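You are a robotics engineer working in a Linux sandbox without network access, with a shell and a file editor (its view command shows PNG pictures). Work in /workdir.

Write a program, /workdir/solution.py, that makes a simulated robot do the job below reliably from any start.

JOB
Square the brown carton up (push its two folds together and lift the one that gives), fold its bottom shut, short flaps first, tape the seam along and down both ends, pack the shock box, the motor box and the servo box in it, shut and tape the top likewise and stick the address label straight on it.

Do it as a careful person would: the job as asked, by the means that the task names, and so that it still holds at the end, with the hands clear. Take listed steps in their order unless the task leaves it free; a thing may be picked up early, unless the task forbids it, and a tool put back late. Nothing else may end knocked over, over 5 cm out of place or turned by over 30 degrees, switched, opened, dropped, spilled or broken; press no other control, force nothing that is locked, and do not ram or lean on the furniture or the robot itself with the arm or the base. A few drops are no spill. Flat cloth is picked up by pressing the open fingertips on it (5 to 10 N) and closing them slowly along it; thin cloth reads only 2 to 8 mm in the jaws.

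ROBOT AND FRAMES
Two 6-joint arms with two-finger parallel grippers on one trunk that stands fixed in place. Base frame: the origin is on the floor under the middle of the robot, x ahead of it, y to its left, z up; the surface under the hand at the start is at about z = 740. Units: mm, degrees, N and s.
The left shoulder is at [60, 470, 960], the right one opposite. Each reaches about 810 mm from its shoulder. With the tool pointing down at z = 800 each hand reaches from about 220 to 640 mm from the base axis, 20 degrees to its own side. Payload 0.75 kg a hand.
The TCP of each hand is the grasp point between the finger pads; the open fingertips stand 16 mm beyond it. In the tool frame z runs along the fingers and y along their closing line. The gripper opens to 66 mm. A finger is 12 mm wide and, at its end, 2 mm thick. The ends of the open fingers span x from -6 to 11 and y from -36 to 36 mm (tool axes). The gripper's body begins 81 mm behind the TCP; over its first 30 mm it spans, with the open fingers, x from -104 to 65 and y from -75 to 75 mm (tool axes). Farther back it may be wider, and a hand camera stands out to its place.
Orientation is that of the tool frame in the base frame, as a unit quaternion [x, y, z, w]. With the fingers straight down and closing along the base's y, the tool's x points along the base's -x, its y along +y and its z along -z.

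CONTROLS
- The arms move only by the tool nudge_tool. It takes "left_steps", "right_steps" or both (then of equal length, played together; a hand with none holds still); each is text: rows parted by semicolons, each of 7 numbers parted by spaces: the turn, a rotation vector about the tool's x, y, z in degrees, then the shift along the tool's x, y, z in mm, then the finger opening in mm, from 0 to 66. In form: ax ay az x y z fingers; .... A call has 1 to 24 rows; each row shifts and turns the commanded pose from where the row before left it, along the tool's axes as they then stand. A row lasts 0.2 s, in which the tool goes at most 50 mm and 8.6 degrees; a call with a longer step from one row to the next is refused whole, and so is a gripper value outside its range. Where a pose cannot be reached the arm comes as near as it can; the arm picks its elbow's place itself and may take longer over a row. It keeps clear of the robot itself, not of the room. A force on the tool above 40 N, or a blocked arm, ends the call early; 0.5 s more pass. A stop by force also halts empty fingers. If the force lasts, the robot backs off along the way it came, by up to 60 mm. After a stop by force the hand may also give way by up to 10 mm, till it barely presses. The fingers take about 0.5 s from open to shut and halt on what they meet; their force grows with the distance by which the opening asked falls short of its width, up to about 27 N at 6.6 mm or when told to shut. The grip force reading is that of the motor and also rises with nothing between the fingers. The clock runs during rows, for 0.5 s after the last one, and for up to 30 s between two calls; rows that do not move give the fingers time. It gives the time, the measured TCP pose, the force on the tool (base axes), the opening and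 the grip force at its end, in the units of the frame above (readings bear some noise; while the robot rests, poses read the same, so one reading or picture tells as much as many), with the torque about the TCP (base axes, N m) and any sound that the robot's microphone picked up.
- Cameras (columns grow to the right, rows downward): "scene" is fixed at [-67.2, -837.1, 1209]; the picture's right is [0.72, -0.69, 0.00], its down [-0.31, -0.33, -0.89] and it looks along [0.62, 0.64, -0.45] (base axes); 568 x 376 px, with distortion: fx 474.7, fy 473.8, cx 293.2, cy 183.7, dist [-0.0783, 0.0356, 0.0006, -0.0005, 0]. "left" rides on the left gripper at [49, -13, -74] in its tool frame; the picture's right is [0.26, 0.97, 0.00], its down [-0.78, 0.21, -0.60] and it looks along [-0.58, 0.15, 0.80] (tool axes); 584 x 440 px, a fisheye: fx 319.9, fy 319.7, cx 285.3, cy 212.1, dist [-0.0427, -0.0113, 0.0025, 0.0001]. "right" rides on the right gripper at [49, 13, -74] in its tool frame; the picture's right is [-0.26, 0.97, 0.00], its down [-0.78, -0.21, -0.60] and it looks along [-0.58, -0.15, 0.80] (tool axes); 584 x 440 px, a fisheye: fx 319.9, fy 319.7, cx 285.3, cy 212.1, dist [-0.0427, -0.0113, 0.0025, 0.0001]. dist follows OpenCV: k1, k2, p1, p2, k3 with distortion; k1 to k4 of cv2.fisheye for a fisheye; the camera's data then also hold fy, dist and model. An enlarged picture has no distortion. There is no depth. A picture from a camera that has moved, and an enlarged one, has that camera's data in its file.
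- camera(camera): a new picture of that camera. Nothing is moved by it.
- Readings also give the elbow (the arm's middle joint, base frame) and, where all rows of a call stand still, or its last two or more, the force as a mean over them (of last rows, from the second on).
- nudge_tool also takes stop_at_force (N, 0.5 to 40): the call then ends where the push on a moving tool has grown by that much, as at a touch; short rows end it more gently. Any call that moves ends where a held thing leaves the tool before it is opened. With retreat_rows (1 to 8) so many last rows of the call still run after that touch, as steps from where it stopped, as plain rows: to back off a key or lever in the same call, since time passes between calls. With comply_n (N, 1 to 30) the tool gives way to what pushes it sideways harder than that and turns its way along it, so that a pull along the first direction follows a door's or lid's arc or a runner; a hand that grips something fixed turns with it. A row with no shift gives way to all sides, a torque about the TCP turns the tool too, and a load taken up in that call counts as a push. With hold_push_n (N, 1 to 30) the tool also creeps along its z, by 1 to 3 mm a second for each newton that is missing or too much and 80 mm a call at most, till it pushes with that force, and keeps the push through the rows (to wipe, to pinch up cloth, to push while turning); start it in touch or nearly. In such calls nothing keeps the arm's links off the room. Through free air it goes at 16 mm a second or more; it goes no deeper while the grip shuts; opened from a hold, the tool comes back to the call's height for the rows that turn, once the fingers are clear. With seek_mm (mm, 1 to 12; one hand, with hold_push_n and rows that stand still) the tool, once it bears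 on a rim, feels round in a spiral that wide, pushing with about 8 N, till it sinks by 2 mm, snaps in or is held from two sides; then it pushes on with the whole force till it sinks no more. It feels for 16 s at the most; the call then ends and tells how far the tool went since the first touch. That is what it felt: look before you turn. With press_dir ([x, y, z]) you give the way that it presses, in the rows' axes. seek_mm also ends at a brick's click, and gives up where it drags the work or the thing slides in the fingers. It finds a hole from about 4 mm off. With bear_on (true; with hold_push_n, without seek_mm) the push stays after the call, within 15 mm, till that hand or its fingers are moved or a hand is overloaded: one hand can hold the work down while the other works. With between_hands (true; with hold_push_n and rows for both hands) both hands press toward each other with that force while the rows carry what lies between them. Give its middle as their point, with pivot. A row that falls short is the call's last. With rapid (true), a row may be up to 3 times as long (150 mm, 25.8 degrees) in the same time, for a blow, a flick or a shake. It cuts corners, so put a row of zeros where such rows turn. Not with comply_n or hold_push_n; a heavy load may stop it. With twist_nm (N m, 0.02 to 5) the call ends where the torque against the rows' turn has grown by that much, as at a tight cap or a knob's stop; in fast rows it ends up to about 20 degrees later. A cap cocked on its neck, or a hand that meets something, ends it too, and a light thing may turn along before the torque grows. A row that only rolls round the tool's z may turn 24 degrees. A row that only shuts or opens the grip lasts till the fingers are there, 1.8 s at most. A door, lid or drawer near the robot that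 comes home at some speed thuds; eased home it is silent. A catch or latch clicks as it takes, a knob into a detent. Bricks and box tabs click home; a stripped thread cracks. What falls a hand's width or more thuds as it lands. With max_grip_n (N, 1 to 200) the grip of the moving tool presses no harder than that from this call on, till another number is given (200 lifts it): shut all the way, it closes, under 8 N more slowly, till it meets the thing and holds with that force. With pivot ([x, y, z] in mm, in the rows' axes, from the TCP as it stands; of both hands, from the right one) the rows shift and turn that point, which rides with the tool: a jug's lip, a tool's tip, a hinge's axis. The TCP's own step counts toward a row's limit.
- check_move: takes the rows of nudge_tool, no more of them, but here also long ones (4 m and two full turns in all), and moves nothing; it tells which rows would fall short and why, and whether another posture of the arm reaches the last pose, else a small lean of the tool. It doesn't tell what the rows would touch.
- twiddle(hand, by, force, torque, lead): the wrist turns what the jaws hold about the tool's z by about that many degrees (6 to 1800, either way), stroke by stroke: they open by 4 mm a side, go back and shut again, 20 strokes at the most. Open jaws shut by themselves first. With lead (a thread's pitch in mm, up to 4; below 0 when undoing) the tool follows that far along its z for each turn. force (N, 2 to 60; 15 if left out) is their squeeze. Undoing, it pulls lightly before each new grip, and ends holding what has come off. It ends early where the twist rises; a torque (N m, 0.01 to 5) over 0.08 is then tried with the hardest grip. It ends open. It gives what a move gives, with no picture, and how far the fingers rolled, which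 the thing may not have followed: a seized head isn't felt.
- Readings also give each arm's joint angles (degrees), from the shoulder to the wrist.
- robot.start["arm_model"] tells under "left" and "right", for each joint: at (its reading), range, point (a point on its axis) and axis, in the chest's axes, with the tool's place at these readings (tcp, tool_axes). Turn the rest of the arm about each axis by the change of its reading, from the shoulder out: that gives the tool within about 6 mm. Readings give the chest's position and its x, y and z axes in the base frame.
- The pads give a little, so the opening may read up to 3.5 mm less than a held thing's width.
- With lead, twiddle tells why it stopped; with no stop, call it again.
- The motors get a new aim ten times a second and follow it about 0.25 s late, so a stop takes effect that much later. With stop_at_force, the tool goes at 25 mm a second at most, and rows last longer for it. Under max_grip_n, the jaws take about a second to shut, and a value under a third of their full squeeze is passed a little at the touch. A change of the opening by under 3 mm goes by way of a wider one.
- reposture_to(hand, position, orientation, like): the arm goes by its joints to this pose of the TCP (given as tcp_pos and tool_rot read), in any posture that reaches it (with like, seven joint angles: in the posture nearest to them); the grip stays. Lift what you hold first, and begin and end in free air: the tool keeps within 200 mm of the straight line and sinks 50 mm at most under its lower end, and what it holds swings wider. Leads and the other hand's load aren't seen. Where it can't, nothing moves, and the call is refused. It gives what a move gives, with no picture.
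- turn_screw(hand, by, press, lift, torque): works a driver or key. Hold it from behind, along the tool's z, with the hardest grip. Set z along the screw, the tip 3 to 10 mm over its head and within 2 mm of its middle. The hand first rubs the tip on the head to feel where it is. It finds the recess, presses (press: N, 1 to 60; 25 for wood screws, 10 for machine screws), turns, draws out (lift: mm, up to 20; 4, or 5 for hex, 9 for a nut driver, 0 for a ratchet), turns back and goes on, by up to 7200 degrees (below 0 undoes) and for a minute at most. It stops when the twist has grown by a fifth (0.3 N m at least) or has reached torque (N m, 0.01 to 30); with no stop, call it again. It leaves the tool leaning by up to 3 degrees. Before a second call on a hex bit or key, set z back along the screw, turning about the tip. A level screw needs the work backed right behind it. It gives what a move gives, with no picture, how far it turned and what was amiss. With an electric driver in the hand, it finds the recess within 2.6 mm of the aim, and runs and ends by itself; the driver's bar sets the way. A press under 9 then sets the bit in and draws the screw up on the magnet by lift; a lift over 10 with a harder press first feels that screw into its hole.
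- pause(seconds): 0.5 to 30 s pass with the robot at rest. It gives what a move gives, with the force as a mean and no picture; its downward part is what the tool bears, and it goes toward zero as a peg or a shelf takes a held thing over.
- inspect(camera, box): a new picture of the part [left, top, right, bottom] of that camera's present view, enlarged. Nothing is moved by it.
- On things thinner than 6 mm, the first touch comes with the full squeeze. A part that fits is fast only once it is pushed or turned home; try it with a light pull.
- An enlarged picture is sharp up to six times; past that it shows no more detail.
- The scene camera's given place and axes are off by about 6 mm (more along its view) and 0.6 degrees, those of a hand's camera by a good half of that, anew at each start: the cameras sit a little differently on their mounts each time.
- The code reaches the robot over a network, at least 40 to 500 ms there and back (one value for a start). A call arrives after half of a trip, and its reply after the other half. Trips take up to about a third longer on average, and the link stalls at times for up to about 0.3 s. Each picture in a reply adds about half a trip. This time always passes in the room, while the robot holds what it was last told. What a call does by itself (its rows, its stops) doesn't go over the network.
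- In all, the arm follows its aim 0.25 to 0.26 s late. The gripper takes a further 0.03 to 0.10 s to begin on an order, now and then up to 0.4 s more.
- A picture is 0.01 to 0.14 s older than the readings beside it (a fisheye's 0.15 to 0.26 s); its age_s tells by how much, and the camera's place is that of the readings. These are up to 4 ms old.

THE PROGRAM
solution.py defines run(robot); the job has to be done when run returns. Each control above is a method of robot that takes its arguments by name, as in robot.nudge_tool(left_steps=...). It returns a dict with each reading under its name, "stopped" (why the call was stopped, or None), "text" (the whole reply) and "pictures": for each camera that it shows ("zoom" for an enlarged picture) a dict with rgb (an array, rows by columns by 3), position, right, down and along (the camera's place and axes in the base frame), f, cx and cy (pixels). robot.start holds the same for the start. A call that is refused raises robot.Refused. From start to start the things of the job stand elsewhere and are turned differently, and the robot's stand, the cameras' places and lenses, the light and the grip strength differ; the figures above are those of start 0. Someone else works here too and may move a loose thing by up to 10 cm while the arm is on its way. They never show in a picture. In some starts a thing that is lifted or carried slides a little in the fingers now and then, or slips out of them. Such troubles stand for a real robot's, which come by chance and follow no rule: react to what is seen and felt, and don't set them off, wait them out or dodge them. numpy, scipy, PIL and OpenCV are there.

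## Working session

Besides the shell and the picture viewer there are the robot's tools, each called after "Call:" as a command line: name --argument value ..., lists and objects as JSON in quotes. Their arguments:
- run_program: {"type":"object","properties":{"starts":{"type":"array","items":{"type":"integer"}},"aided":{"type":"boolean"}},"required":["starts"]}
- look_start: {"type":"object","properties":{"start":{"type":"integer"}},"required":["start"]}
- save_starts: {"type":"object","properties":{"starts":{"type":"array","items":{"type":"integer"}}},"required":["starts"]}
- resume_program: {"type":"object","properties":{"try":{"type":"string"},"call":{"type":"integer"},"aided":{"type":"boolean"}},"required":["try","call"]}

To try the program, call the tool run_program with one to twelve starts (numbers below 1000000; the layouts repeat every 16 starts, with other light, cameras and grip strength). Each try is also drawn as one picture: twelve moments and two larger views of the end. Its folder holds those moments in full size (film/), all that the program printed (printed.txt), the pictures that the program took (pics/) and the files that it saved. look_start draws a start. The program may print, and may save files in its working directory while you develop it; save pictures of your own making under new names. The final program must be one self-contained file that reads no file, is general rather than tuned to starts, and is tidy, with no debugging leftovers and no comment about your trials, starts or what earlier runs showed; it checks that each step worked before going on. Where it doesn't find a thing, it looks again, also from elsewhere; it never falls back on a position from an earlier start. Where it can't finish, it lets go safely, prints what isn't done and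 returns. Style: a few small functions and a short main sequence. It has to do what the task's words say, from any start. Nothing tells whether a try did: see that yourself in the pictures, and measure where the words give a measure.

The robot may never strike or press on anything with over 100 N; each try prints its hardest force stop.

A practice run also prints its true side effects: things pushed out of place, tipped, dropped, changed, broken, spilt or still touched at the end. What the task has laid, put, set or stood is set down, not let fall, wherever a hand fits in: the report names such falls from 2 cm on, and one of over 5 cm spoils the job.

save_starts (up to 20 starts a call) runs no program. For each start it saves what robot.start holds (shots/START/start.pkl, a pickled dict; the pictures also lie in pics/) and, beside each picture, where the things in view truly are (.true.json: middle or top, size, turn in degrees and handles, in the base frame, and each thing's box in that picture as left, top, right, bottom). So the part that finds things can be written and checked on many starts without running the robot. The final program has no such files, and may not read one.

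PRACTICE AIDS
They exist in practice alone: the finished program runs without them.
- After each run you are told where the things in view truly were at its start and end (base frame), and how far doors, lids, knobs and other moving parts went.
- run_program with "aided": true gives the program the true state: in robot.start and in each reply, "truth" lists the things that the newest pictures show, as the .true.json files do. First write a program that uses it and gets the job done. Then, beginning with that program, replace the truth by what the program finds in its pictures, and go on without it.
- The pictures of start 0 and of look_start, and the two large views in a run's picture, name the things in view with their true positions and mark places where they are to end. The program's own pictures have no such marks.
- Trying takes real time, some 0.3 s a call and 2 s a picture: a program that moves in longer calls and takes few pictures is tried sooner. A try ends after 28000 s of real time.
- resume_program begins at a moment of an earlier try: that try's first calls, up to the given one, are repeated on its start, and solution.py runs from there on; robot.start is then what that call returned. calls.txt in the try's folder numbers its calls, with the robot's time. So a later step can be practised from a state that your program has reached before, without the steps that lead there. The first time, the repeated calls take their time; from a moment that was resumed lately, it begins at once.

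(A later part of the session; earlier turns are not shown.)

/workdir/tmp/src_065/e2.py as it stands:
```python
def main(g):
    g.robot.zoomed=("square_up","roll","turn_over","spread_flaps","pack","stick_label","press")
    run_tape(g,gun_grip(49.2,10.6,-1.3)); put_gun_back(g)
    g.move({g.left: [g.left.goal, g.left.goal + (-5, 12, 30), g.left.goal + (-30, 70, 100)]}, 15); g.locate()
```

```bash
cd /workdir; sed -n 420,700p src/job.py
```

```text
                                      for skew in (0, 7, -7)))


def take_gun(bench):
    """Pick the gun up, hang it before the carton's right end and measure how it sits in the hand."""
    left, right = bench.arms
    place = bench.find("tape gun", right, 180)
    path = raising_gun(bench, place, 36)
    bench.travel({right: [path[0].opened(55) + Z * 150] + path})
    bench.move({right: path[0]}, 15)
    bench.grip(right, 0, max_grip_n=12)
    bench.check_hold(right, 12, 26, "tape gun")
    bench.gun_home = bench.gun_home or place + Y * np.clip(bench.work.p[1] - 270 - place.p[1], -20, 0)
    bench.move({right: path[:5]}, 10)
    bench.grip(right, 0, max_grip_n=200)
    bench.move({right: path[5]}, 14, push={right: GUN_WEIGHT * Z})
    numbers = (40, 0, 0)
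    for arm, parts in ((right, GUN_SIDE), (left, GUN_FRONT)):
        path = rolling(bench, gun_grip(*numbers), (-155, 50, -10), (-140, -56, -10), (0, 12, -15), (128, 0, 65), (110, -45, 65))
        bench.travel({right: path}, 25, 6, {right: GUN_WEIGHT * Z})
        numbers, quality = fit(bench.see(arm), lambda n: tape_gun(right.pose @ gun_grip(*n).inverse(), parts), numbers, (15, 8, 5), 100)
        require(quality > 0.1 and numbers[2] < 8, "the tape gun has slipped in the fingers")
    bench.check_hold(right, 12, 26, "tape gun")
    return gun_grip(*numbers)


def run_tape(bench, grip):
    """Roll the tape up the right end, along the seam and down the left end, and tip the blade in to cut it."""
    left, right = bench.arms
    right.point = grip.inverse().at(ROLLER)

    def roll(speed, ahead, down, *spots):
        paths, push = {right: rolling(bench, grip, *spots)}, {right: bench.carton.R @ (ahead, 0, GUN_WEIGHT - down)}
        if left in bench.free:
            paths[left], push[left] = left.goal, bench.carton.R @ (-0.6 * ahead, 0, -20)
        bench.sounds = ""
        bench.move(paths, speed, 4, push, build=0.5)
        return bench.sounds

    roll(15, 0, 0, (-150, 45, -10))
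    for force in (8, 10, 12):
        roll(12, 0, 0, (-145, 0, -10), (-145, -54, -10), (-124, -54, -10))
        if roll(4, force, -1, *[(-120, -54, -10)] * 15, (-120, 2, -10)).split("snap")[-1].count("rip") > 1:
            break
    require("rip" in bench.sounds, "the tape does not take on the right end")
    roll(2, 4, -1, (-120, 16, -10), (-120, 27, -10))
    roll(3, 0, 0, (-96, 27, -14))
    require("rip" in roll(4, 0.5, 6, *[(-99, 10, -16)] * 7, (-78, 10, -16)), "the tape does not take on the seam")
    require((right.goal.p - right.pose.p) @ bench.carton.R @ X < 8, "the roller has slipped off the edge")
    require("rip" in roll(6, 1, 6, (0, 10, -15)), "the tape does not take on the seam")
    aside = bench.choose(left, ([bench.end(left) @ Pose((26, 58, up), pointing(skew, tilt)) @ Pose(33 * Y, gap=66) for up in (31, 9)]
                                for skew in (-22, -12) for tilt in (50, 58, 65)))
    bench.free = bench.arms
    bench.move({left: [left.goal + Z * 22, aside[0]]}, 10)
    bench.move({left: aside[1]}, 8, push={left: -16 * Z})
    steep = next((lean for lean in (65, 61, 57) if right.stretch(rolling(bench, grip, (134, 10, lean))[0]) < 592), 53)
    roll(6, 2, 6, (50, 10, 5), (100, 10, 45))
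    roll(4, 0, 3, (129, 10, steep - 5))
    for up in (-9, -16):
        roll(4, 0, 0, (132, up + 9, steep), (132, up, steep))
        roll(3, -8, 0, *[(118, up, steep)] * 6, (118, -44, steep))
        if (right.pose.at(right.point) - right.goal.at(right.point))[2] < 15:    # else the roller sits on the edge
            break
    require("rip" in bench.sounds, "the tape does not take on the left end")
    require("rip" not in bench.sounds.split("snap")[-1]
            or any("snap" in roll(5, -6, 0, (118, -46, lean)) for lean in (43, 36, 29, 22)), "the tape is not cut")
    roll(6, 0, 0, (150, -30, 24))
    roll(20, 0, 0, (150, 45, 12), (0, 60, 0), (-180, 80, -10))


def put_gun_back(bench):
    arm = bench.right
    path = raising_gun(bench, bench.gun_home, 45)[::-1]
    bench.travel({arm: path}, 25, 6, {arm: GUN_WEIGHT * Z})
    bench.move({arm: path[1:]}, 10)
    bench.grip(arm, 55)
    bench.move({arm: arm.goal + Z * 200})
    bench.places["tape gun"], bench.gun_home = bench.gun_home, None


def tape_seam(bench):
    """Tape the seam while the left hand holds it shut, lay the gun back however that went, and look at the tape."""
    left, right = bench.arms
    if left in bench.free:
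        hold_seam(bench, straddle_seam(bench))
    try:
        run_tape(bench, take_gun(bench))
    except Failed:
        bench.move({right: right.goal + Z * 110}, 10, push={right: GUN_WEIGHT * Z})
        raise
    finally:
        right.point = np.zeros(3)
        if right.goal.gap == 0 and right.pose.gap > 12:
            put_gun_back(bench)
    bench.move({left: [left.goal] * 2 + [left.goal + (-5, 12, 30), left.goal + (-30, 70, 100)]}, 15)
    bench.locate()
    spots = [(x, 6) for x in range(20, 200, 40)] + [(-4, z) for z in (-10, -20, -31)]
    require(all(bench.amber(block((x,), range(-10, 11, 4), (z,))) > 0.52 for x, z in spots), "the tape has a gap")


# ---------------------------------------------------------------- turning over, packing, labelling

def roll_quarter(bench, near, low, high):
    """Lift the carton between the fingertips, as on an axle, so that its weight swings it round by a quarter turn.

    The axle lies so much nearer than the carton's middle, at the height low before the turn and high after it."""
    start, top = bench.carton @ Pose((0, near, TABLE - bench.carton.p[2])), np.hypot(low, high) + 14
    spots = [(start, out, z) for out, z in [(50, 210), (30, low + 30), (22, low)] + [(7, low)] * 5]
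    spots += [(bench.work, out, z) for out, z in [(7, top)] * 6 + [(7, high), (22, high + 3), (35, high + 70)]]
    holds = (47, 0), (58, 180), (38, 0), (52, 180), (58, 0), (65, 180)    # tilts and rolls at which the pads touch
    paths = {arm: bench.choose(arm, ([bench.end(arm, place) @ Pose((-out, 0, z), turn(X, lean) @ pointing(0, *hold), 0) for place, out, z in spots]
                                     for lean in (0, 20, -20, 40, -40) for hold in holds), 10) for arm in bench.arms}
    bench.travel(paths)
    bench.move({arm: path[1:3] for arm, path in paths.items()}, 15)
    bench.move({arm: path[3] for arm, path in paths.items()}, 5)
    bench.move({arm: path[4:-2] for arm, path in paths.items()}, 5, push={arm: bench.end(arm).R @ X * 8 for arm in paths})
    bench.move({arm: [arm.goal] * 3 + path[-2:] for arm, path in paths.items()}, 12)
    bench.carton = bench.work + Z * (bench.carton.p[2] - TABLE)


def count_quarters(bench, expected):
    """Locate the carton, and tell how many quarter turns it has made from where the tape shows on its end."""
    for _ in range(3):
        bench.carton = placed(*bench.carton.p[:2], bench.carton.yaw, TABLE + STANCES[expected])
        bench.flaps[:] = 90 * (expected < 2)
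        bench.locate(enough=0.3)
        patch = block((-5,), (-10, 0, 10), range(45, 71, 5))
        shown = np.argmax([bench.amber(Pose(Z * (83 - STANCES[expected]), turn(X, -90 * k)).at(patch)) for k in range(3)])
        if shown == expected:
            return shown
        expected = shown
    raise Failed("it does not show which way up the carton is")


def turn_over(bench):
    quarters = count_quarters(bench, 1) if bench.tried else 0
    for k, grip in enumerate([(42, 110, 119), (3, 77, 91)][quarters:], quarters + 1):
        roll_quarter(bench, *grip)
        require(count_quarters(bench, k) == k, "the carton has not turned with the hands")


def at_box(bench, arm, name, place, tilts=(4, 10, 16)):
    """The way down to a box, with the fingers across it."""
    place = place @ Pose(R=turn(Z, 180 * (place.R[:, 0] @ (place.p - arm.shoulder) < 0)))
    return bench.choose(arm, ([place @ Pose((8 * (arm is bench.right), 0, 15), pointing(0, tilt)) @ Pose(-up * Z, gap=BOXES[name][2] + 18)
                               for up in (90, 0)] for tilt in tilts))


def take_box(bench, arm, name, path):
    require(arm.ease(path[:2]) > -3, f"the {name} is out of reach")
    bench.travel({arm: path})
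    bench.move({arm: path[1]}, 14)
    bench.grip(arm, 0)
    bench.check_hold(arm, 18, 50, name)
    bench.move({arm: arm.goal @ Pose(-60 * Z)}, 15)
    bench.check_hold(arm, 18, 50, name)


def bring_box_nearer(bench, name):
    """The left hand sets a box down on a free spot that the right hand reaches."""
    left, right = bench.arms
    _, length, width, _ = BOXES[name]
    bench.park(right)
    place = bench.find(name, left)
    room = block(np.linspace(-length / 2, length / 2, 5), (-width / 2 - 20, 0, width / 2 + 20), (0,))

    def merit(spot):
        return min(bench.clearance(spot.at(room), name), bench.merit(right, at_box(bench, right, name, spot)))

    spots = [placed(x, y, yaw) for y in range(-50, 90, 20) for x in range(330, 480, 20) for yaw in (-60, -90, -30)]
    spots = [spot for spot in spots if bench.clearance(spot.at(room), name) > 0 and np.hypot(*(spot.p - right.shoulder)[:2]) < 635]
    require(spots, f"there is no room to hand the {name} over")
    spot = max(spots, key=merit)
    path = bench.choose(left, (at_box(bench, left, name, place, [tilt]) + at_box(bench, left, name, spot, [tilt]) for tilt in (12, 20, 28)))
    take_box(bench, left, name, path)
    bench.move({left: [path[3] @ Pose(-up * Z) for up in (60, 0)]}, 16)
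    bench.grip(left, width + 18)
    bench.places[name] = spot
    bench.move({left: path[2]})


def shows_inside(bench, name, along):
    """Whether a look into the carton shows that box."""
    arm = bench.right
    bench.travel({arm: [bench.carton @ Pose((along / 2, 45, 150), pointing(-90, -12), 66)]})
    view, = bench.see(arm)
    floor = bench.carton.at(block(range(-90, 91, 10), range(-60, 61, 10), (-70,)))
    return view.sample(view.mask(BOXES[name][0]), floor[None]).sum() > 4


def pack(bench, name, along, lean):
    """Put a box in the carton, so far along it, with the hand leaning away from the nearer end."""
    arm, width = bench.right, BOXES[name][2]
    if bench.tried and shows_inside(bench, name, along):
        return
    bench.places["open carton"] = bench.carton
    if bench.merit(arm, at_box(bench, arm, name, bench.places[name])) < 5:
        bring_box_nearer(bench, name)
    bench.locate()
    bench.park(bench.left)
    take_box(bench, arm, name, at_box(bench, arm, name, bench.find(name, arm)))
    spots = (0, 215, 0), (0.8 * along, 130, lean), (along, 70, lean), (along, 17 + width / 2 * sin(abs(lean)), lean)
    way = [bench.carton @ Pose((x, -8, z - UPRIGHT), turn(Y, slant) @ pointing(-90, 4)) for x, z, slant in spots]
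    bench.move({arm: [arm.goal @ Pose(-80 * Z), (arm.goal @ Pose(-145 * Z)).toward(way[0], 0.2), way[0]]}, 25)
    bench.move({arm: way}, 12, 4)
    bench.check_hold(arm, 18, 50, name)
    bench.grip(arm, width + 9)
    bench.move({arm: way[::-1]}, 20)
    require(shows_inside(bench, name, along), f"the {name} is not in the carton")
    del bench.places[name], bench.places["open carton"]


def stick_label(bench):
    """The left hand peels the label off by its overhang and lays it along the carton; the right presses it down."""
    left, right = bench.arms
    bench.park(right)
    feeder, top = bench.find("address label", left), bench.end(left) @ Pose((100, 18, 7))
    peel = (-100, 100, 40), (-85, 0, 40), (-47, 0, 40), (-47, 0, 20), (-47, 0, 0), (-47, 0, 0), (-44, 30, 0), (-35, 70, 0), (-35, 150, 0)
    lay = (-28, 120, 0), (-28, 55, 0), (-36, 40, 3), (-43, 20, 7), (-46, 5, 10)
    path = bench.choose(left, ([feeder @ Pose((x, 0, 75 + z), pointing(skew, 77, roll), gap) for x, z, gap in peel]
                               + [top @ Pose((x, 0, z), turn(Y, dip) @ pointing(skew, 77, roll), 0) for x, z, dip in lay]
                               for skew in (0, -20, 20, -32) for roll in (90, -90)))

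    def dab(x, up):
        return top @ Pose((x, 0, up), pointing(180, 35), 30)

    def press(*places):
        for x in places:
            bench.move({right: [right.goal + Z * 15, dab(x, 15)]}, 12)
            bench.move({right: dab(x, 0)}, 5, push={right: -6 * Z})

    bench.travel({left: path})
    bench.move({left: path[1]})
    bench.move({left: path[2:9]}, 8)
    bench.travel({left: path[9:]}, 20)
    bench.travel({right: [sight(right, top.p, top.R @ pointing(180, 50, 180), 340, 0.8)]})
    numbers, quality = fit(bench.see(right), lambda n: hanging_label(top @ Pose((-28, 0, 117)), n), (-10, 0, 0, 20, 30), (6, 6, 8, 20, 20), 20)
    askew = numbers[2] if quality > 0.5 and abs(numbers[2]) > 4 else 0
    bench.move({left: [Pose(pose.p, turn(Z, -askew) @ pose.R) for pose in path[10:]]}, 6)
    bench.travel({right: [dab(90, 70), dab(-48, 0)]})
    press(45, 10)
    bench.grip(left, 8)
    bench.move({left: left.goal + top.R @ (-40, 0, 3)}, 5)
    bench.move({left: left.goal + top.R @ (-60, 0, 80)})
    press(-20, -48)
    bench.move({right: [right.goal + Z * 20, dab(40, 120)]}, 15)
    bench.locate()
    numbers, quality = find_label(bench.views, top.p, top.p[2] - TABLE)
    require(quality > 0.3 and np.linalg.norm(numbers[:2] - top.p[:2]) < 45, "the label is not on the carton")
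    if abs(wrap(numbers[2] - top.yaw, 180)) > 8:
        print("Not done: the label is not straight")


# ---------------------------------------------------------------- the job

STEPS = [("find the things", Bench.survey),
         ("square the carton up", square_up),
         ("fold the bottom's short flaps", fold_short_flaps),
         ("fold the bottom's long flaps", fold_long_flaps),
         ("tape the bottom", tape_seam),
         ("turn the carton over", turn_over),
         ("spread the top's short flaps", spread_short_flaps),
         ("spread the top's far flap", spread_far_flap),
         ("pack the shock box", pack, "shock box", -60, 12),
         ("pack the motor box", pack, "motor box", -6, 0),
         ("pack the servo box", pack, "servo box", 59, -12),
         ("fold the top's short flaps", fold_short_flaps),
         ("fold the top's long flaps", fold_long_flaps),
         ("tape the top", tape_seam),
         ("stick the label on", stick_label)]


def run(robot):
    bench = Bench(robot)
    for k, (_, *step) in enumerate(STEPS):
        if not bench.attempt(*step):
            bench.let_go(bench.left)
            print("Not done:", "; ".join(name for name, *_ in STEPS[k:]))
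            return
    print("The carton is packed, taped and labelled.")
```

```bash
cd /workdir; cat src/vision.py; cat src/dbg.py; cat src/e2.py; cat tools/mk.py
```

```text
# ---------------------------------------------------------------- seeing

# Ranges of hue (degrees) and strength in the plane of log(red / green) and log(blue / green).
COLOURS = {"card": (-70, -42, 0.19, 0.68), "amber": (-72, -49, 0.6, 1.6), "taped card": (-72, -42, 0.19, 1.6),
           "red": (-22, 10, 0.55, 3), "purple": (35, 85, 0.25, 3), "blue": (110, 165, 0.3, 3), "green": (-175, -115, 0.27, 3)}
BOXES = {"shock box": ("blue", 120, 42, 24), "motor box": ("green", 76, 42, 42), "servo box": ("purple", 62, 46, 32)}


def morph(mask, operation, size):
    return cv2.morphologyEx(np.uint8(mask), operation, cv2.getStructuringElement(cv2.MORPH_ELLIPSE, (size, size)))


class View:
    """A hand camera's picture, white-balanced on its greys."""

    def __init__(self, picture, arm):
        self.arm, self.angles = arm, arm.angles
        self.given = Pose(picture["position"], axes(picture["along"], picture["right"]))
        self.focus, self.middle = np.array([picture["f"], picture["fy"]]), np.array([picture["cx"], picture["cy"]])
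        self.slants = np.linspace(0, 1.5, 300)
        self.radii = self.slants * np.polyval([*picture["dist"][::-1], 1], self.slants ** 2)
        self.rgb = np.ascontiguousarray(picture["rgb"], np.uint8)
        smooth = cv2.GaussianBlur(np.float32(self.rgb), (0, 0), 0.8)
        tint = np.log((smooth[..., ::2] + 4) / (smooth[..., 1:2] + 4))
        grey = (abs(tint).max(2) < 0.2) & (smooth[..., 1] > 70)
        grey[0, 0] = True
        tint -= np.median(tint[grey], 0)
        self.light = smooth.max(2) / max(np.median(smooth.max(2)[grey]), 70)
        self.hue, self.strength = heading(tint.T).T, np.linalg.norm(tint, axis=2)
        dark = morph((self.light < 0.5) & (self.strength < 0.22), cv2.MORPH_OPEN, 7)
        self.rim = np.pad(np.zeros_like(dark[4:-4, 4:-4]), 4, constant_values=1) > 0
        self.hands = (morph(dark, cv2.MORPH_DILATE, 9) > 0) | self.rim
        self.place()

    def place(self):
        self.pose = self.arm.correction(self.angles) @ self.given @ self.arm.mount

    @functools.cache
    def mask(self, colour):
        white = (self.light > 1.22) & (self.strength < 0.3)
        if colour == "white":
            return morph(morph(white & (self.strength < 0.15), cv2.MORPH_CLOSE, 15), cv2.MORPH_OPEN, 9)
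        low, high, weak, strong = COLOURS[colour]
        mask = (low < self.hue) & (self.hue < high) & (weak < self.strength) & (self.strength < strong)
        mask = morph(mask & (self.light > 0.12), cv2.MORPH_OPEN, 5 if "card" in colour else 3)
        if colour in ("blue", "green", "purple"):
            mask |= morph(mask, cv2.MORPH_DILATE, 41) & white & ((self.strength < 0.12) | (abs(self.hue + 55) > 40))
        return morph(mask, cv2.MORPH_CLOSE, 9 if "card" in colour else 5)

    def hidden(self, colour):
        """Where an outline may be cut off. The label lies on something as dark as the hands."""
        return self.rim if colour == "white" else self.hands

    def rays(self, pixels):
        """The directions, in the camera's axes, in which pixels look."""
        off = (np.reshape(pixels, (-1, 2)) - self.middle) / self.focus
        radius = np.linalg.norm(off, axis=1, keepdims=True) + 1e-9
        slant = np.interp(radius, self.radii, self.slants)
        return np.column_stack([off / radius * np.sin(slant), np.cos(slant)])

    def pixels(self, points):
        ahead = self.pose.inverse().at(points)
        aside = np.linalg.norm(ahead[..., :2], axis=-1, keepdims=True) + 1e-9
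        radius = np.interp(np.arctan2(aside, ahead[..., 2:]), self.slants, self.radii)
        return ahead[..., :2] / aside * radius * self.focus + self.middle

    def sample(self, image, points):
        """The values of image where it shows a grid of points."""
        return cv2.remap(np.float32(image), np.float32(self.pixels(points)), None, cv2.INTER_LINEAR)

    def misses(self, rays, solids):
        """By how many pixels each ray passes outside the convex solids."""
        least = np.ones(len(rays))
        for solid in solids:
            corners = (solid - self.pose.p) @ self.pose.R
            sides = np.cross(corners[:, None], corners).reshape(-1, 3)
            sides = sides[((sides @ corners.T).max(1) < 1e-3) & sides.any(1)]
            if len(sides):
                least = np.minimum(least, (rays @ sides.T / np.linalg.norm(sides, axis=1)).max(1))
        return self.focus[0] * least + 0.5

    def outline(self, colour, solids, slack, most=250):
        """Rays along the uncovered edges of the patches of that colour which lie about the solids."""
        found = [np.zeros((0, 3))]
        for patch in cv2.findContours(self.mask(colour), cv2.RETR_EXTERNAL, cv2.CHAIN_APPROX_NONE)[0]:
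            rays = self.rays(patch)
            off = self.misses(rays, solids)
            if cv2.contourArea(patch) > 80 and off.min() < 1:
                found.append(rays[(off < slack) & ~self.hidden(colour)[patch[:, 0, 1], patch[:, 0, 0]]])
        rays = np.vstack(found)
        return rays[::1 + len(rays) // most]

    def filled(self, colour, solids):
        """For points within the solids that are in plain view, whether they show that colour."""
        points = np.vstack([0.85 * solid + 0.15 * solid.mean(0) for solid in solids])[None]
        shown = self.sample(morph(self.mask(colour), cv2.MORPH_DILATE, 7), points)[0] > 0.5
        return shown[shown | (self.sample(~self.hidden(colour), points)[0] > 0.5)]


def soften(errors, scale):
    """Makes least squares care ever less for errors beyond scale."""
    return np.sign(errors) * np.sqrt(np.log1p((errors / scale) ** 2))


def search(views, colour, z, length, width, near=None):
    """The x, y and yaw at which a rectangle of that colour shows best at height z."""
    grid = np.stack(np.meshgrid(np.arange(120, 780, 4.0), np.arange(-850, 520, 4.0), [z]), -1)[:, :, 0]
    shown = sum(view.sample(view.mask(colour), grid) for view in views)
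    seen = sum(view.sample(view.mask(colour) | ~view.hidden(colour), grid) for view in views)
    votes = (2 * shown - seen) / (seen + 0.5)
    half = int(np.hypot(length, width) / 8) + 5
    dy, dx = 4 * np.mgrid[-half:half + 1, -half:half + 1]
    found = []
    for yaw in range(-90, 90, 6):
        out = np.maximum(abs(dx * cos(yaw) + dy * sin(yaw)) - length / 2, abs(dy * cos(yaw) - dx * sin(yaw)) - width / 2)
        score = cv2.filter2D(votes, -1, np.float32(1.6 * (out < 0) - 0.6 * (out < 16)), borderType=cv2.BORDER_CONSTANT)
        if near is not None:
            score *= np.linalg.norm(grid[..., :2] - near[:2], axis=2) < 150
        found.append((score.max(), *grid.reshape(-1, 3)[score.argmax(), :2], yaw))
    return np.array(max(found)[1:])


def fit(views, model, guess, spread, slack=30):
    """Fits the numbers of model, which gives solids by colour, to the outlines in views.

    Returns the numbers and, from 0 to 1, how well the model then agrees with the views."""
    guess, spread = np.array(guess, float), np.array(spread, float)

    def errors(steps):
        solids = model(guess + steps * spread)
        return np.concatenate([view.misses(rays, solids[colour]) for view, colour, rays in sights])

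    steps = np.zeros(len(guess))
    for scale in (slack * 0.4, 4, 1.5):
        shown = model(guess + steps * spread).items()
        sights = [(view, colour, view.outline(colour, solids, slack)) for view in views for colour, solids in shown]
        steps = least_squares(lambda s: np.r_[soften(errors(s), scale), s], steps, max_nfev=12).x
        slack = min(slack, 30)
    numbers, left = guess + steps * spread, abs(errors(steps))
    filled = np.concatenate([view.filled(*shape) for view in views for shape in model(numbers).items()])
    return numbers, (left < 3).sum() / (len(left) + 20) * filled.sum() / (len(filled) + 0.1)


def best(fits):
    return max(fits, key=lambda found: found[1])


def matches(views):
    """For each spot that shows in two views: their numbers and the two rays."""
    finder, spots, pairs = cv2.SIFT_create(1500, contrastThreshold=0.03), [], []
    for i, view in enumerate(views):
        grey = cv2.resize(cv2.cvtColor(view.rgb, cv2.COLOR_RGB2GRAY), None, fx=2, fy=2, interpolation=cv2.INTER_CUBIC)
        points, marks = finder.detectAndCompute(grey, cv2.resize(np.uint8(~view.hands), None, fx=2, fy=2))
        if len(points) < 20:
            continue
        rays = view.rays((cv2.KeyPoint_convert(points) - 0.75) / 2)
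        for j, other_rays, other_marks in spots:
            same = [a for a, b in cv2.BFMatcher().knnMatch(marks, other_marks, k=2) if a.distance < 0.7 * b.distance]
            if len(same) >= 15:
                pairs += [(i, j, rays[m.queryIdx], other_rays[m.trainIdx]) for m in same[::1 + len(same) // 60]]
        spots.append((i, rays, marks))
    if len(pairs) < 100:
        raise Failed("too little shows to calibrate the arms")
    return map(np.array, zip(*pairs))


def calibrate(arms, views, flat):
    """Finds the joint offsets and camera mounts with which the views agree and the flat carton lies on the table."""
    first, second, first_rays, second_rays = matches(views)
    edges = [view.outline("card", flat_carton(flat)["card"], 30, 120) for view in views]
    spread = np.array([1, 0.6, 0.6, 2, 2, 3] + [0.35] * 3 + [3.5] * 3)

    def errors(steps):
        for arm, numbers in zip(arms, steps[3:].reshape(2, -1) * spread):
            arm.offsets, arm.mount = numbers[:6], Pose(numbers[9:], turn(numbers[6:9]))
        for view in views:
            view.place()
        R, p = np.array([view.pose.R for view in views]), np.array([view.pose.p for view in views])
        a, b = np.einsum("nij,nj->ni", R[first], first_rays), np.einsum("nij,nj->ni", R[second], second_rays)
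        across = np.cross(p[second] - p[first], [a, b])
        apart = views[0].focus[0] * (across[0] * b).sum(1) / np.sqrt((across ** 2).sum((0, 2)) + 1)
        solids = flat_carton(flat + steps[:3] * 30)["card"]
        return np.concatenate([apart] + [view.misses(rays, solids) / 2 for view, rays in zip(views, edges)])

    steps = np.zeros(27)
    for scale in (15, 4, 1):
        steps = least_squares(lambda s: np.r_[soften(errors(s), scale), s], steps, max_nfev=10).x
    return np.median(abs(errors(steps)))


# ---------------------------------------------------------------- the shapes of the things

def block(x, y, z):
    return np.array([(a, b, c) for a in x for b in y for c in z], float)


def drum(x, y, radius, z):
    return np.array([(x + radius * cos(a), y + radius * sin(a), c) for a in range(0, 360, 24) for c in z])


# The height of the carton's upper creases after none, one and two quarter turns.
STANCES = UPSIDE_DOWN, ON_ITS_SIDE, UPRIGHT = 171, 156, 101
# The tape gun, from the middle of its handle: x toward its head, z up as it lies on the table.
ROLLER = np.array([234.5, -32.5, 0])
HANDLE = block((-64, 64), (-9, 9), (-14, 14))
GUN_SIDE = {"red": [HANDLE, drum(123, 26.7, 36.2, (25.5,))]}
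GUN_FRONT = {"red": [HANDLE], "amber": [drum(123, 26.7, 50.5, (-24, 24)), block((150, 235), (-10,), (-24, 24)),
                                        drum(*ROLLER[:2], 12, (-24, 24))]}


def tape_gun(pose, parts=GUN_SIDE):
    return {colour: [pose.at(solid) for solid in solids] for colour, solids in parts.items()}


def flat_carton(numbers):
    sheets = [block((-126, 126), (-178, 28), (12.3,)), block((-122.5, 122.5), (28, 176), (10,)),
              block((-50, 50), (-181, 181), (10,)), block((-126, 126), (-28, 178), (3.5,))]
    return {"card": [placed(*numbers).at(sheet) for sheet in sheets]}


def standing_carton(numbers, height):
    """Numbers: x, y, yaw, skew, and how far the left, near, right and far upper flaps are folded in."""
    place, skew = placed(*numbers[:3]), np.eye(3) + np.outer(Y, X) * sin(numbers[3])
    solids = [block((-108, 108), (-89, 89) if height == ON_ITS_SIDE else (-78, 78), (0, height))]
    for k, angle in enumerate(numbers[4:]):
        out, half, z = (76, 103, 3.5) if k % 2 else (106, 72, 0)
        flap = Pose(R=turn(Z, 90 * k)) @ Pose((out, 0, height + z), turn(Y, -angle))
        solids.append(flap.at(block((0,), (-half, half), (0, 74))))
    return {"taped card": [place.at(solid @ skew) for solid in solids]}


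def hanging_label(hand, numbers):
    """Numbers: how far the label's held end lies ahead of and beside hand, its yaw, and the droop of its free thirds."""
    x, y, yaw, *droops = numbers
    joint, solids = hand @ placed(x, y, yaw, 0), []
    for droop in (0, *droops):
        solids.append((joint @ Pose(R=turn(Y, droop))).at(block((0, 38), (-38, 38), (0,))))
        joint = joint @ Pose(turn(Y, droop) @ X * 38)
    return {"white": solids}


def find_flat(views, near=None):
    return fit(views, flat_carton, search(views, "card", TABLE + 10, 250, 360, near), (30, 30, 15))


def find_gun(views, near=None):
    x, y, yaw = search(views, "red", TABLE + 38, 120, 24, near)
    return best(fit(views, lambda n: tape_gun(placed(*n, TABLE + 29)), (x, y, yaw + more), (20, 20, 15)) for more in (0, 180))


def find_label(views, near=None, height=75):
    sheet = block((-57, 57), (-38, 38), (height,))
    guess = search(views, "white", TABLE + height, 114, 76, near)
    return fit(views, lambda n: {"white": [placed(*n).at(sheet)]}, guess, (15, 15, 10), 12)


def find_box(name, views, near=None):
    colour, length, width, height = BOXES[name]
    solid = block((1 - length / 2, length / 2 - 1), (1 - width / 2, width / 2 - 1), (4, height + 2))
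    x, y, yaw = search(views, colour, TABLE + height * 0.8, length, width, near)
    return best(fit(views, lambda n: {colour: [placed(*n).at(solid)]}, (x, y, yaw + more), (20, 20, 40)) for more in (0, 60, -60))


FINDERS = {"flat carton": find_flat, "tape gun": find_gun, "address label": find_label,
           **{name: functools.partial(find_box, name) for name in BOXES}}




# ---- development aids (not part of the final program)
import copy, pickle, sys, time, traceback
np.set_printoptions(precision=1, suppress=True, linewidth=200)
def freeze(o):
    if isinstance(o, Pose): return ("P", o.p.tolist(), np.asarray(o.R).tolist(), None if o.gap is None else float(o.gap))
    if isinstance(o, np.ndarray): return ("A", o.tolist())
    if isinstance(o, dict): return {k: freeze(v) for k, v in o.items()}
    if isinstance(o, (np.floating, np.integer)): return float(o)
    return o
def thaw(o):
    if isinstance(o, tuple) and o and o[0] == "P": return Pose(o[1], np.array(o[2]), o[3])
    if isinstance(o, tuple) and o and o[0] == "A": return np.array(o[1])
    if isinstance(o, dict): return {k: thaw(v) for k, v in o.items()}
    return o
def state(g):
    return freeze({"g": {k: len(v) if k == "free" else v for k, v in vars(g).items() if k not in ("robot", "arms", "left", "right", "reply", "views")}, **{a.name: vars(a) for a in g.arms}})
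def where(skip=2):
    fr = sys._getframe(skip); out = []
    while fr and fr.f_code.co_name != "main":
        if fr.f_code.co_name not in ("move", "grip", "attempt", "<lambda>", "<genexpr>", "wait", "see", "best", "f", "fit"): out.append(f"{fr.f_code.co_name}:{fr.f_lineno}")
        fr = fr.f_back
    return out or ["main:0"]
class Spy:
    zoomed = (); cams = {}
    def __init__(s, robot): s.r = robot; s.start = robot.start; s.Refused = robot.Refused; s.n = 0; s.log = []; s.rig = None
    def __getattr__(s, k):
        def f(**kw):
            if k == "reposture_to" and "STATE" in globals() and not s.rig: return
            s.n += 1; g = s.rig; w = where()
            if "DRY" in globals(): s.r.where, s.r.rig = w, g
            r = getattr(s.r, k)(**kw)
            keep = {a: b for a, b in r.items() if a not in ("pictures", "text", "arm_model") and (a != "truth" or r.get("pictures"))}
            keep["extra"] = [l for l in r["text"].split("\n") if "stopped" in l or "reach" in l or "heard" in l]
            s.log.append((s.n, k, {a: "steps" in a or b for a, b in kw.items()}, keep, g and state(g), w))
            if g and k == "nudge_tool" and "DRY" not in globals() and (r["stopped"] or not w[0].startswith("travel") and any(x.split(":")[0] in s.zoomed for x in w[:1])):
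                cam = s.cams.get(w[0].split(":")[0])
                if cam: s.camera(camera=cam)
                else: zoom(g)
            return r
        return f
def zoom(g, P=None, half=190):
    if P is None: P = g.carton.p if g.carton else np.array([450, -260, 800])
    c = SCENE[0] = SCENE[0] or g.robot.start.get("pictures", {}).get("scene") or g.robot.camera(camera="scene")["pictures"]["scene"]
    q = np.array([c["right"], c["down"], c["along"]]) @ (P - np.array(c["position"]))
    u, v, k = c["cx"] + c["f"] * q[0] / q[2], c["cy"] + c["f"] * q[1] / q[2], c["f"] * half / q[2]; H, W = c["rgb"].shape[:2]
    g.robot.inspect(camera="scene", box=[int(b) for b in [max(0, u - 1.4 * k), max(0, v - k), min(W, u + 1.4 * k), min(H, v + k)]])
SCENE = [None]; NOTES = []; SPY = []
def noting(fn, name):
    def f(*a, **k):
        out = fn(*a, **k); NOTES.append((SPY[0].n, name, where(), copy.deepcopy(out))); return out
    return f
def run(robot):
    global fit, calibrate
    if "DRY" not in globals(): fit, calibrate = noting(fit, "fit"), noting(calibrate, "cal")
    spy = Spy(robot); SPY[:] = [spy]; g = Bench(spy); spy.rig = g
    if "STATE" in globals():
        spy.n += STATE[0]; st = thaw(STATE[1]); vars(g).update(st["g"])
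        for a in g.arms: vars(a).update(st[a.name])
        g.read(g.reply); g.free = g.arms[-st["g"].get("free", 2 - g.left.push.any()):]
    Failed.__init__ = lambda e, *a: (NOTES.append((spy.n, "FAIL", where(), a)), Exception.__init__(e, *a))[1]
    try: main(g)
    except Failed as e: print("FAILED", e)
    except Exception: print("FAILED", traceback.format_exc())
    finally:
        if "DRY" not in globals(): zoom(g); pickle.dump((spy.log, NOTES), open("log.pkl", "wb")); print(" " * 2700)
def main(g):
    g.robot.zoomed=()
    right=g.right; grip=gun_grip(48,13,-4); right.point = grip.inverse().at(ROLLER)
    def roll(speed, ahead, down, *spots, build=0.5):
        g.sounds = ""
        P=[g.carton @ Pose((a, 0, u+8), turn(Z,twist)@turn(Y, lean) @ axes(Y, -Z)) @ Pose(-ROLLER) @ grip for a,u in spots]
        g.move({right: P}, speed, 6, {right: g.carton.R @ (ahead, 0, GUN_WEIGHT - down)}, build=build)
        G=g.carton.inverse()@right.pose@grip.inverse(); p=G.at(ROLLER)-8*Z; f=g.carton.R.T@right.force
        return f"{p[0]:.0f},{p[2]:.0f} f{f[0]:.0f},{f[2]:.0f} g{right.pose.gap:.1f} "+"".join("S" if "snap" in w else "r" for w in g.sounds.replace(",", " ").split() if "snap" in w or "rip" in w)
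    for lean,force,twist,a,b in ((-10,10,-10,-60,-10),(-10,12,-12,-60,-10),(-10,9,-8,-10,-60),(-40,9,0,-10,-60),(-62,10,0,-60,-10),(-78,10,0,-60,-10),(-78,14,0,-60,-10),(-4,10,-10,-60,-10)):
        try:
            roll(25,0,0,(-160,-10,),(-140,a),(-116,a),build=3)
            o=[roll(4,force,-1,*[(-120,a)]*int(force+2),(-120,(a+b)/2),build=1),roll(4,force,-1,(-120,b))]
            o.append(roll(25,0,0,(-150,b),(-215,20),build=4)[-6:])
            print(lean,force,twist,a,b," | ".join(o))
        except Failed as e: print(e)
"""mk.py first:last [zoomed,names] [run:start:call] [e2.py] : builds solution.py from the parts. TRIES env limits attempts."""
import sys,pickle,glob,os
A=sys.argv[1:]; a,b=A[0].split(':')
src=''.join(open(f'src/{p}.py').read() for p in('core','vision','job','dbg'))+open('src/'+next((x for x in A if x.endswith('.py')),'e1.py')).read()
src+=f"\nFIRST,LAST,ZOOMED={a or 0},{b or 99},{tuple(next((x for x in A[1:] if ':' not in x and '.' not in x),'').split(','))}\n"
if 'TRIES' in os.environ: src=src.replace('for self.tried in range(4)','for self.tried in range(%s)'%os.environ['TRIES'])
for x in A[1:]:
    if x.count(':')==2:
        r,s,call=map(int,x.split(':')); d=f'runs/{r:03}_start{s}'; log=pickle.load(open(d+'/log.pkl','rb'))[0]
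        st=[e for e in log if e[0]<=call][-1][4]; st['g']=([e for e in log if e[0]>call] or log[-1:])[0][4]['g']
        src+='\nSTATE='+repr((call,st))+'\n'
open('solution.py','w').write(src)
```

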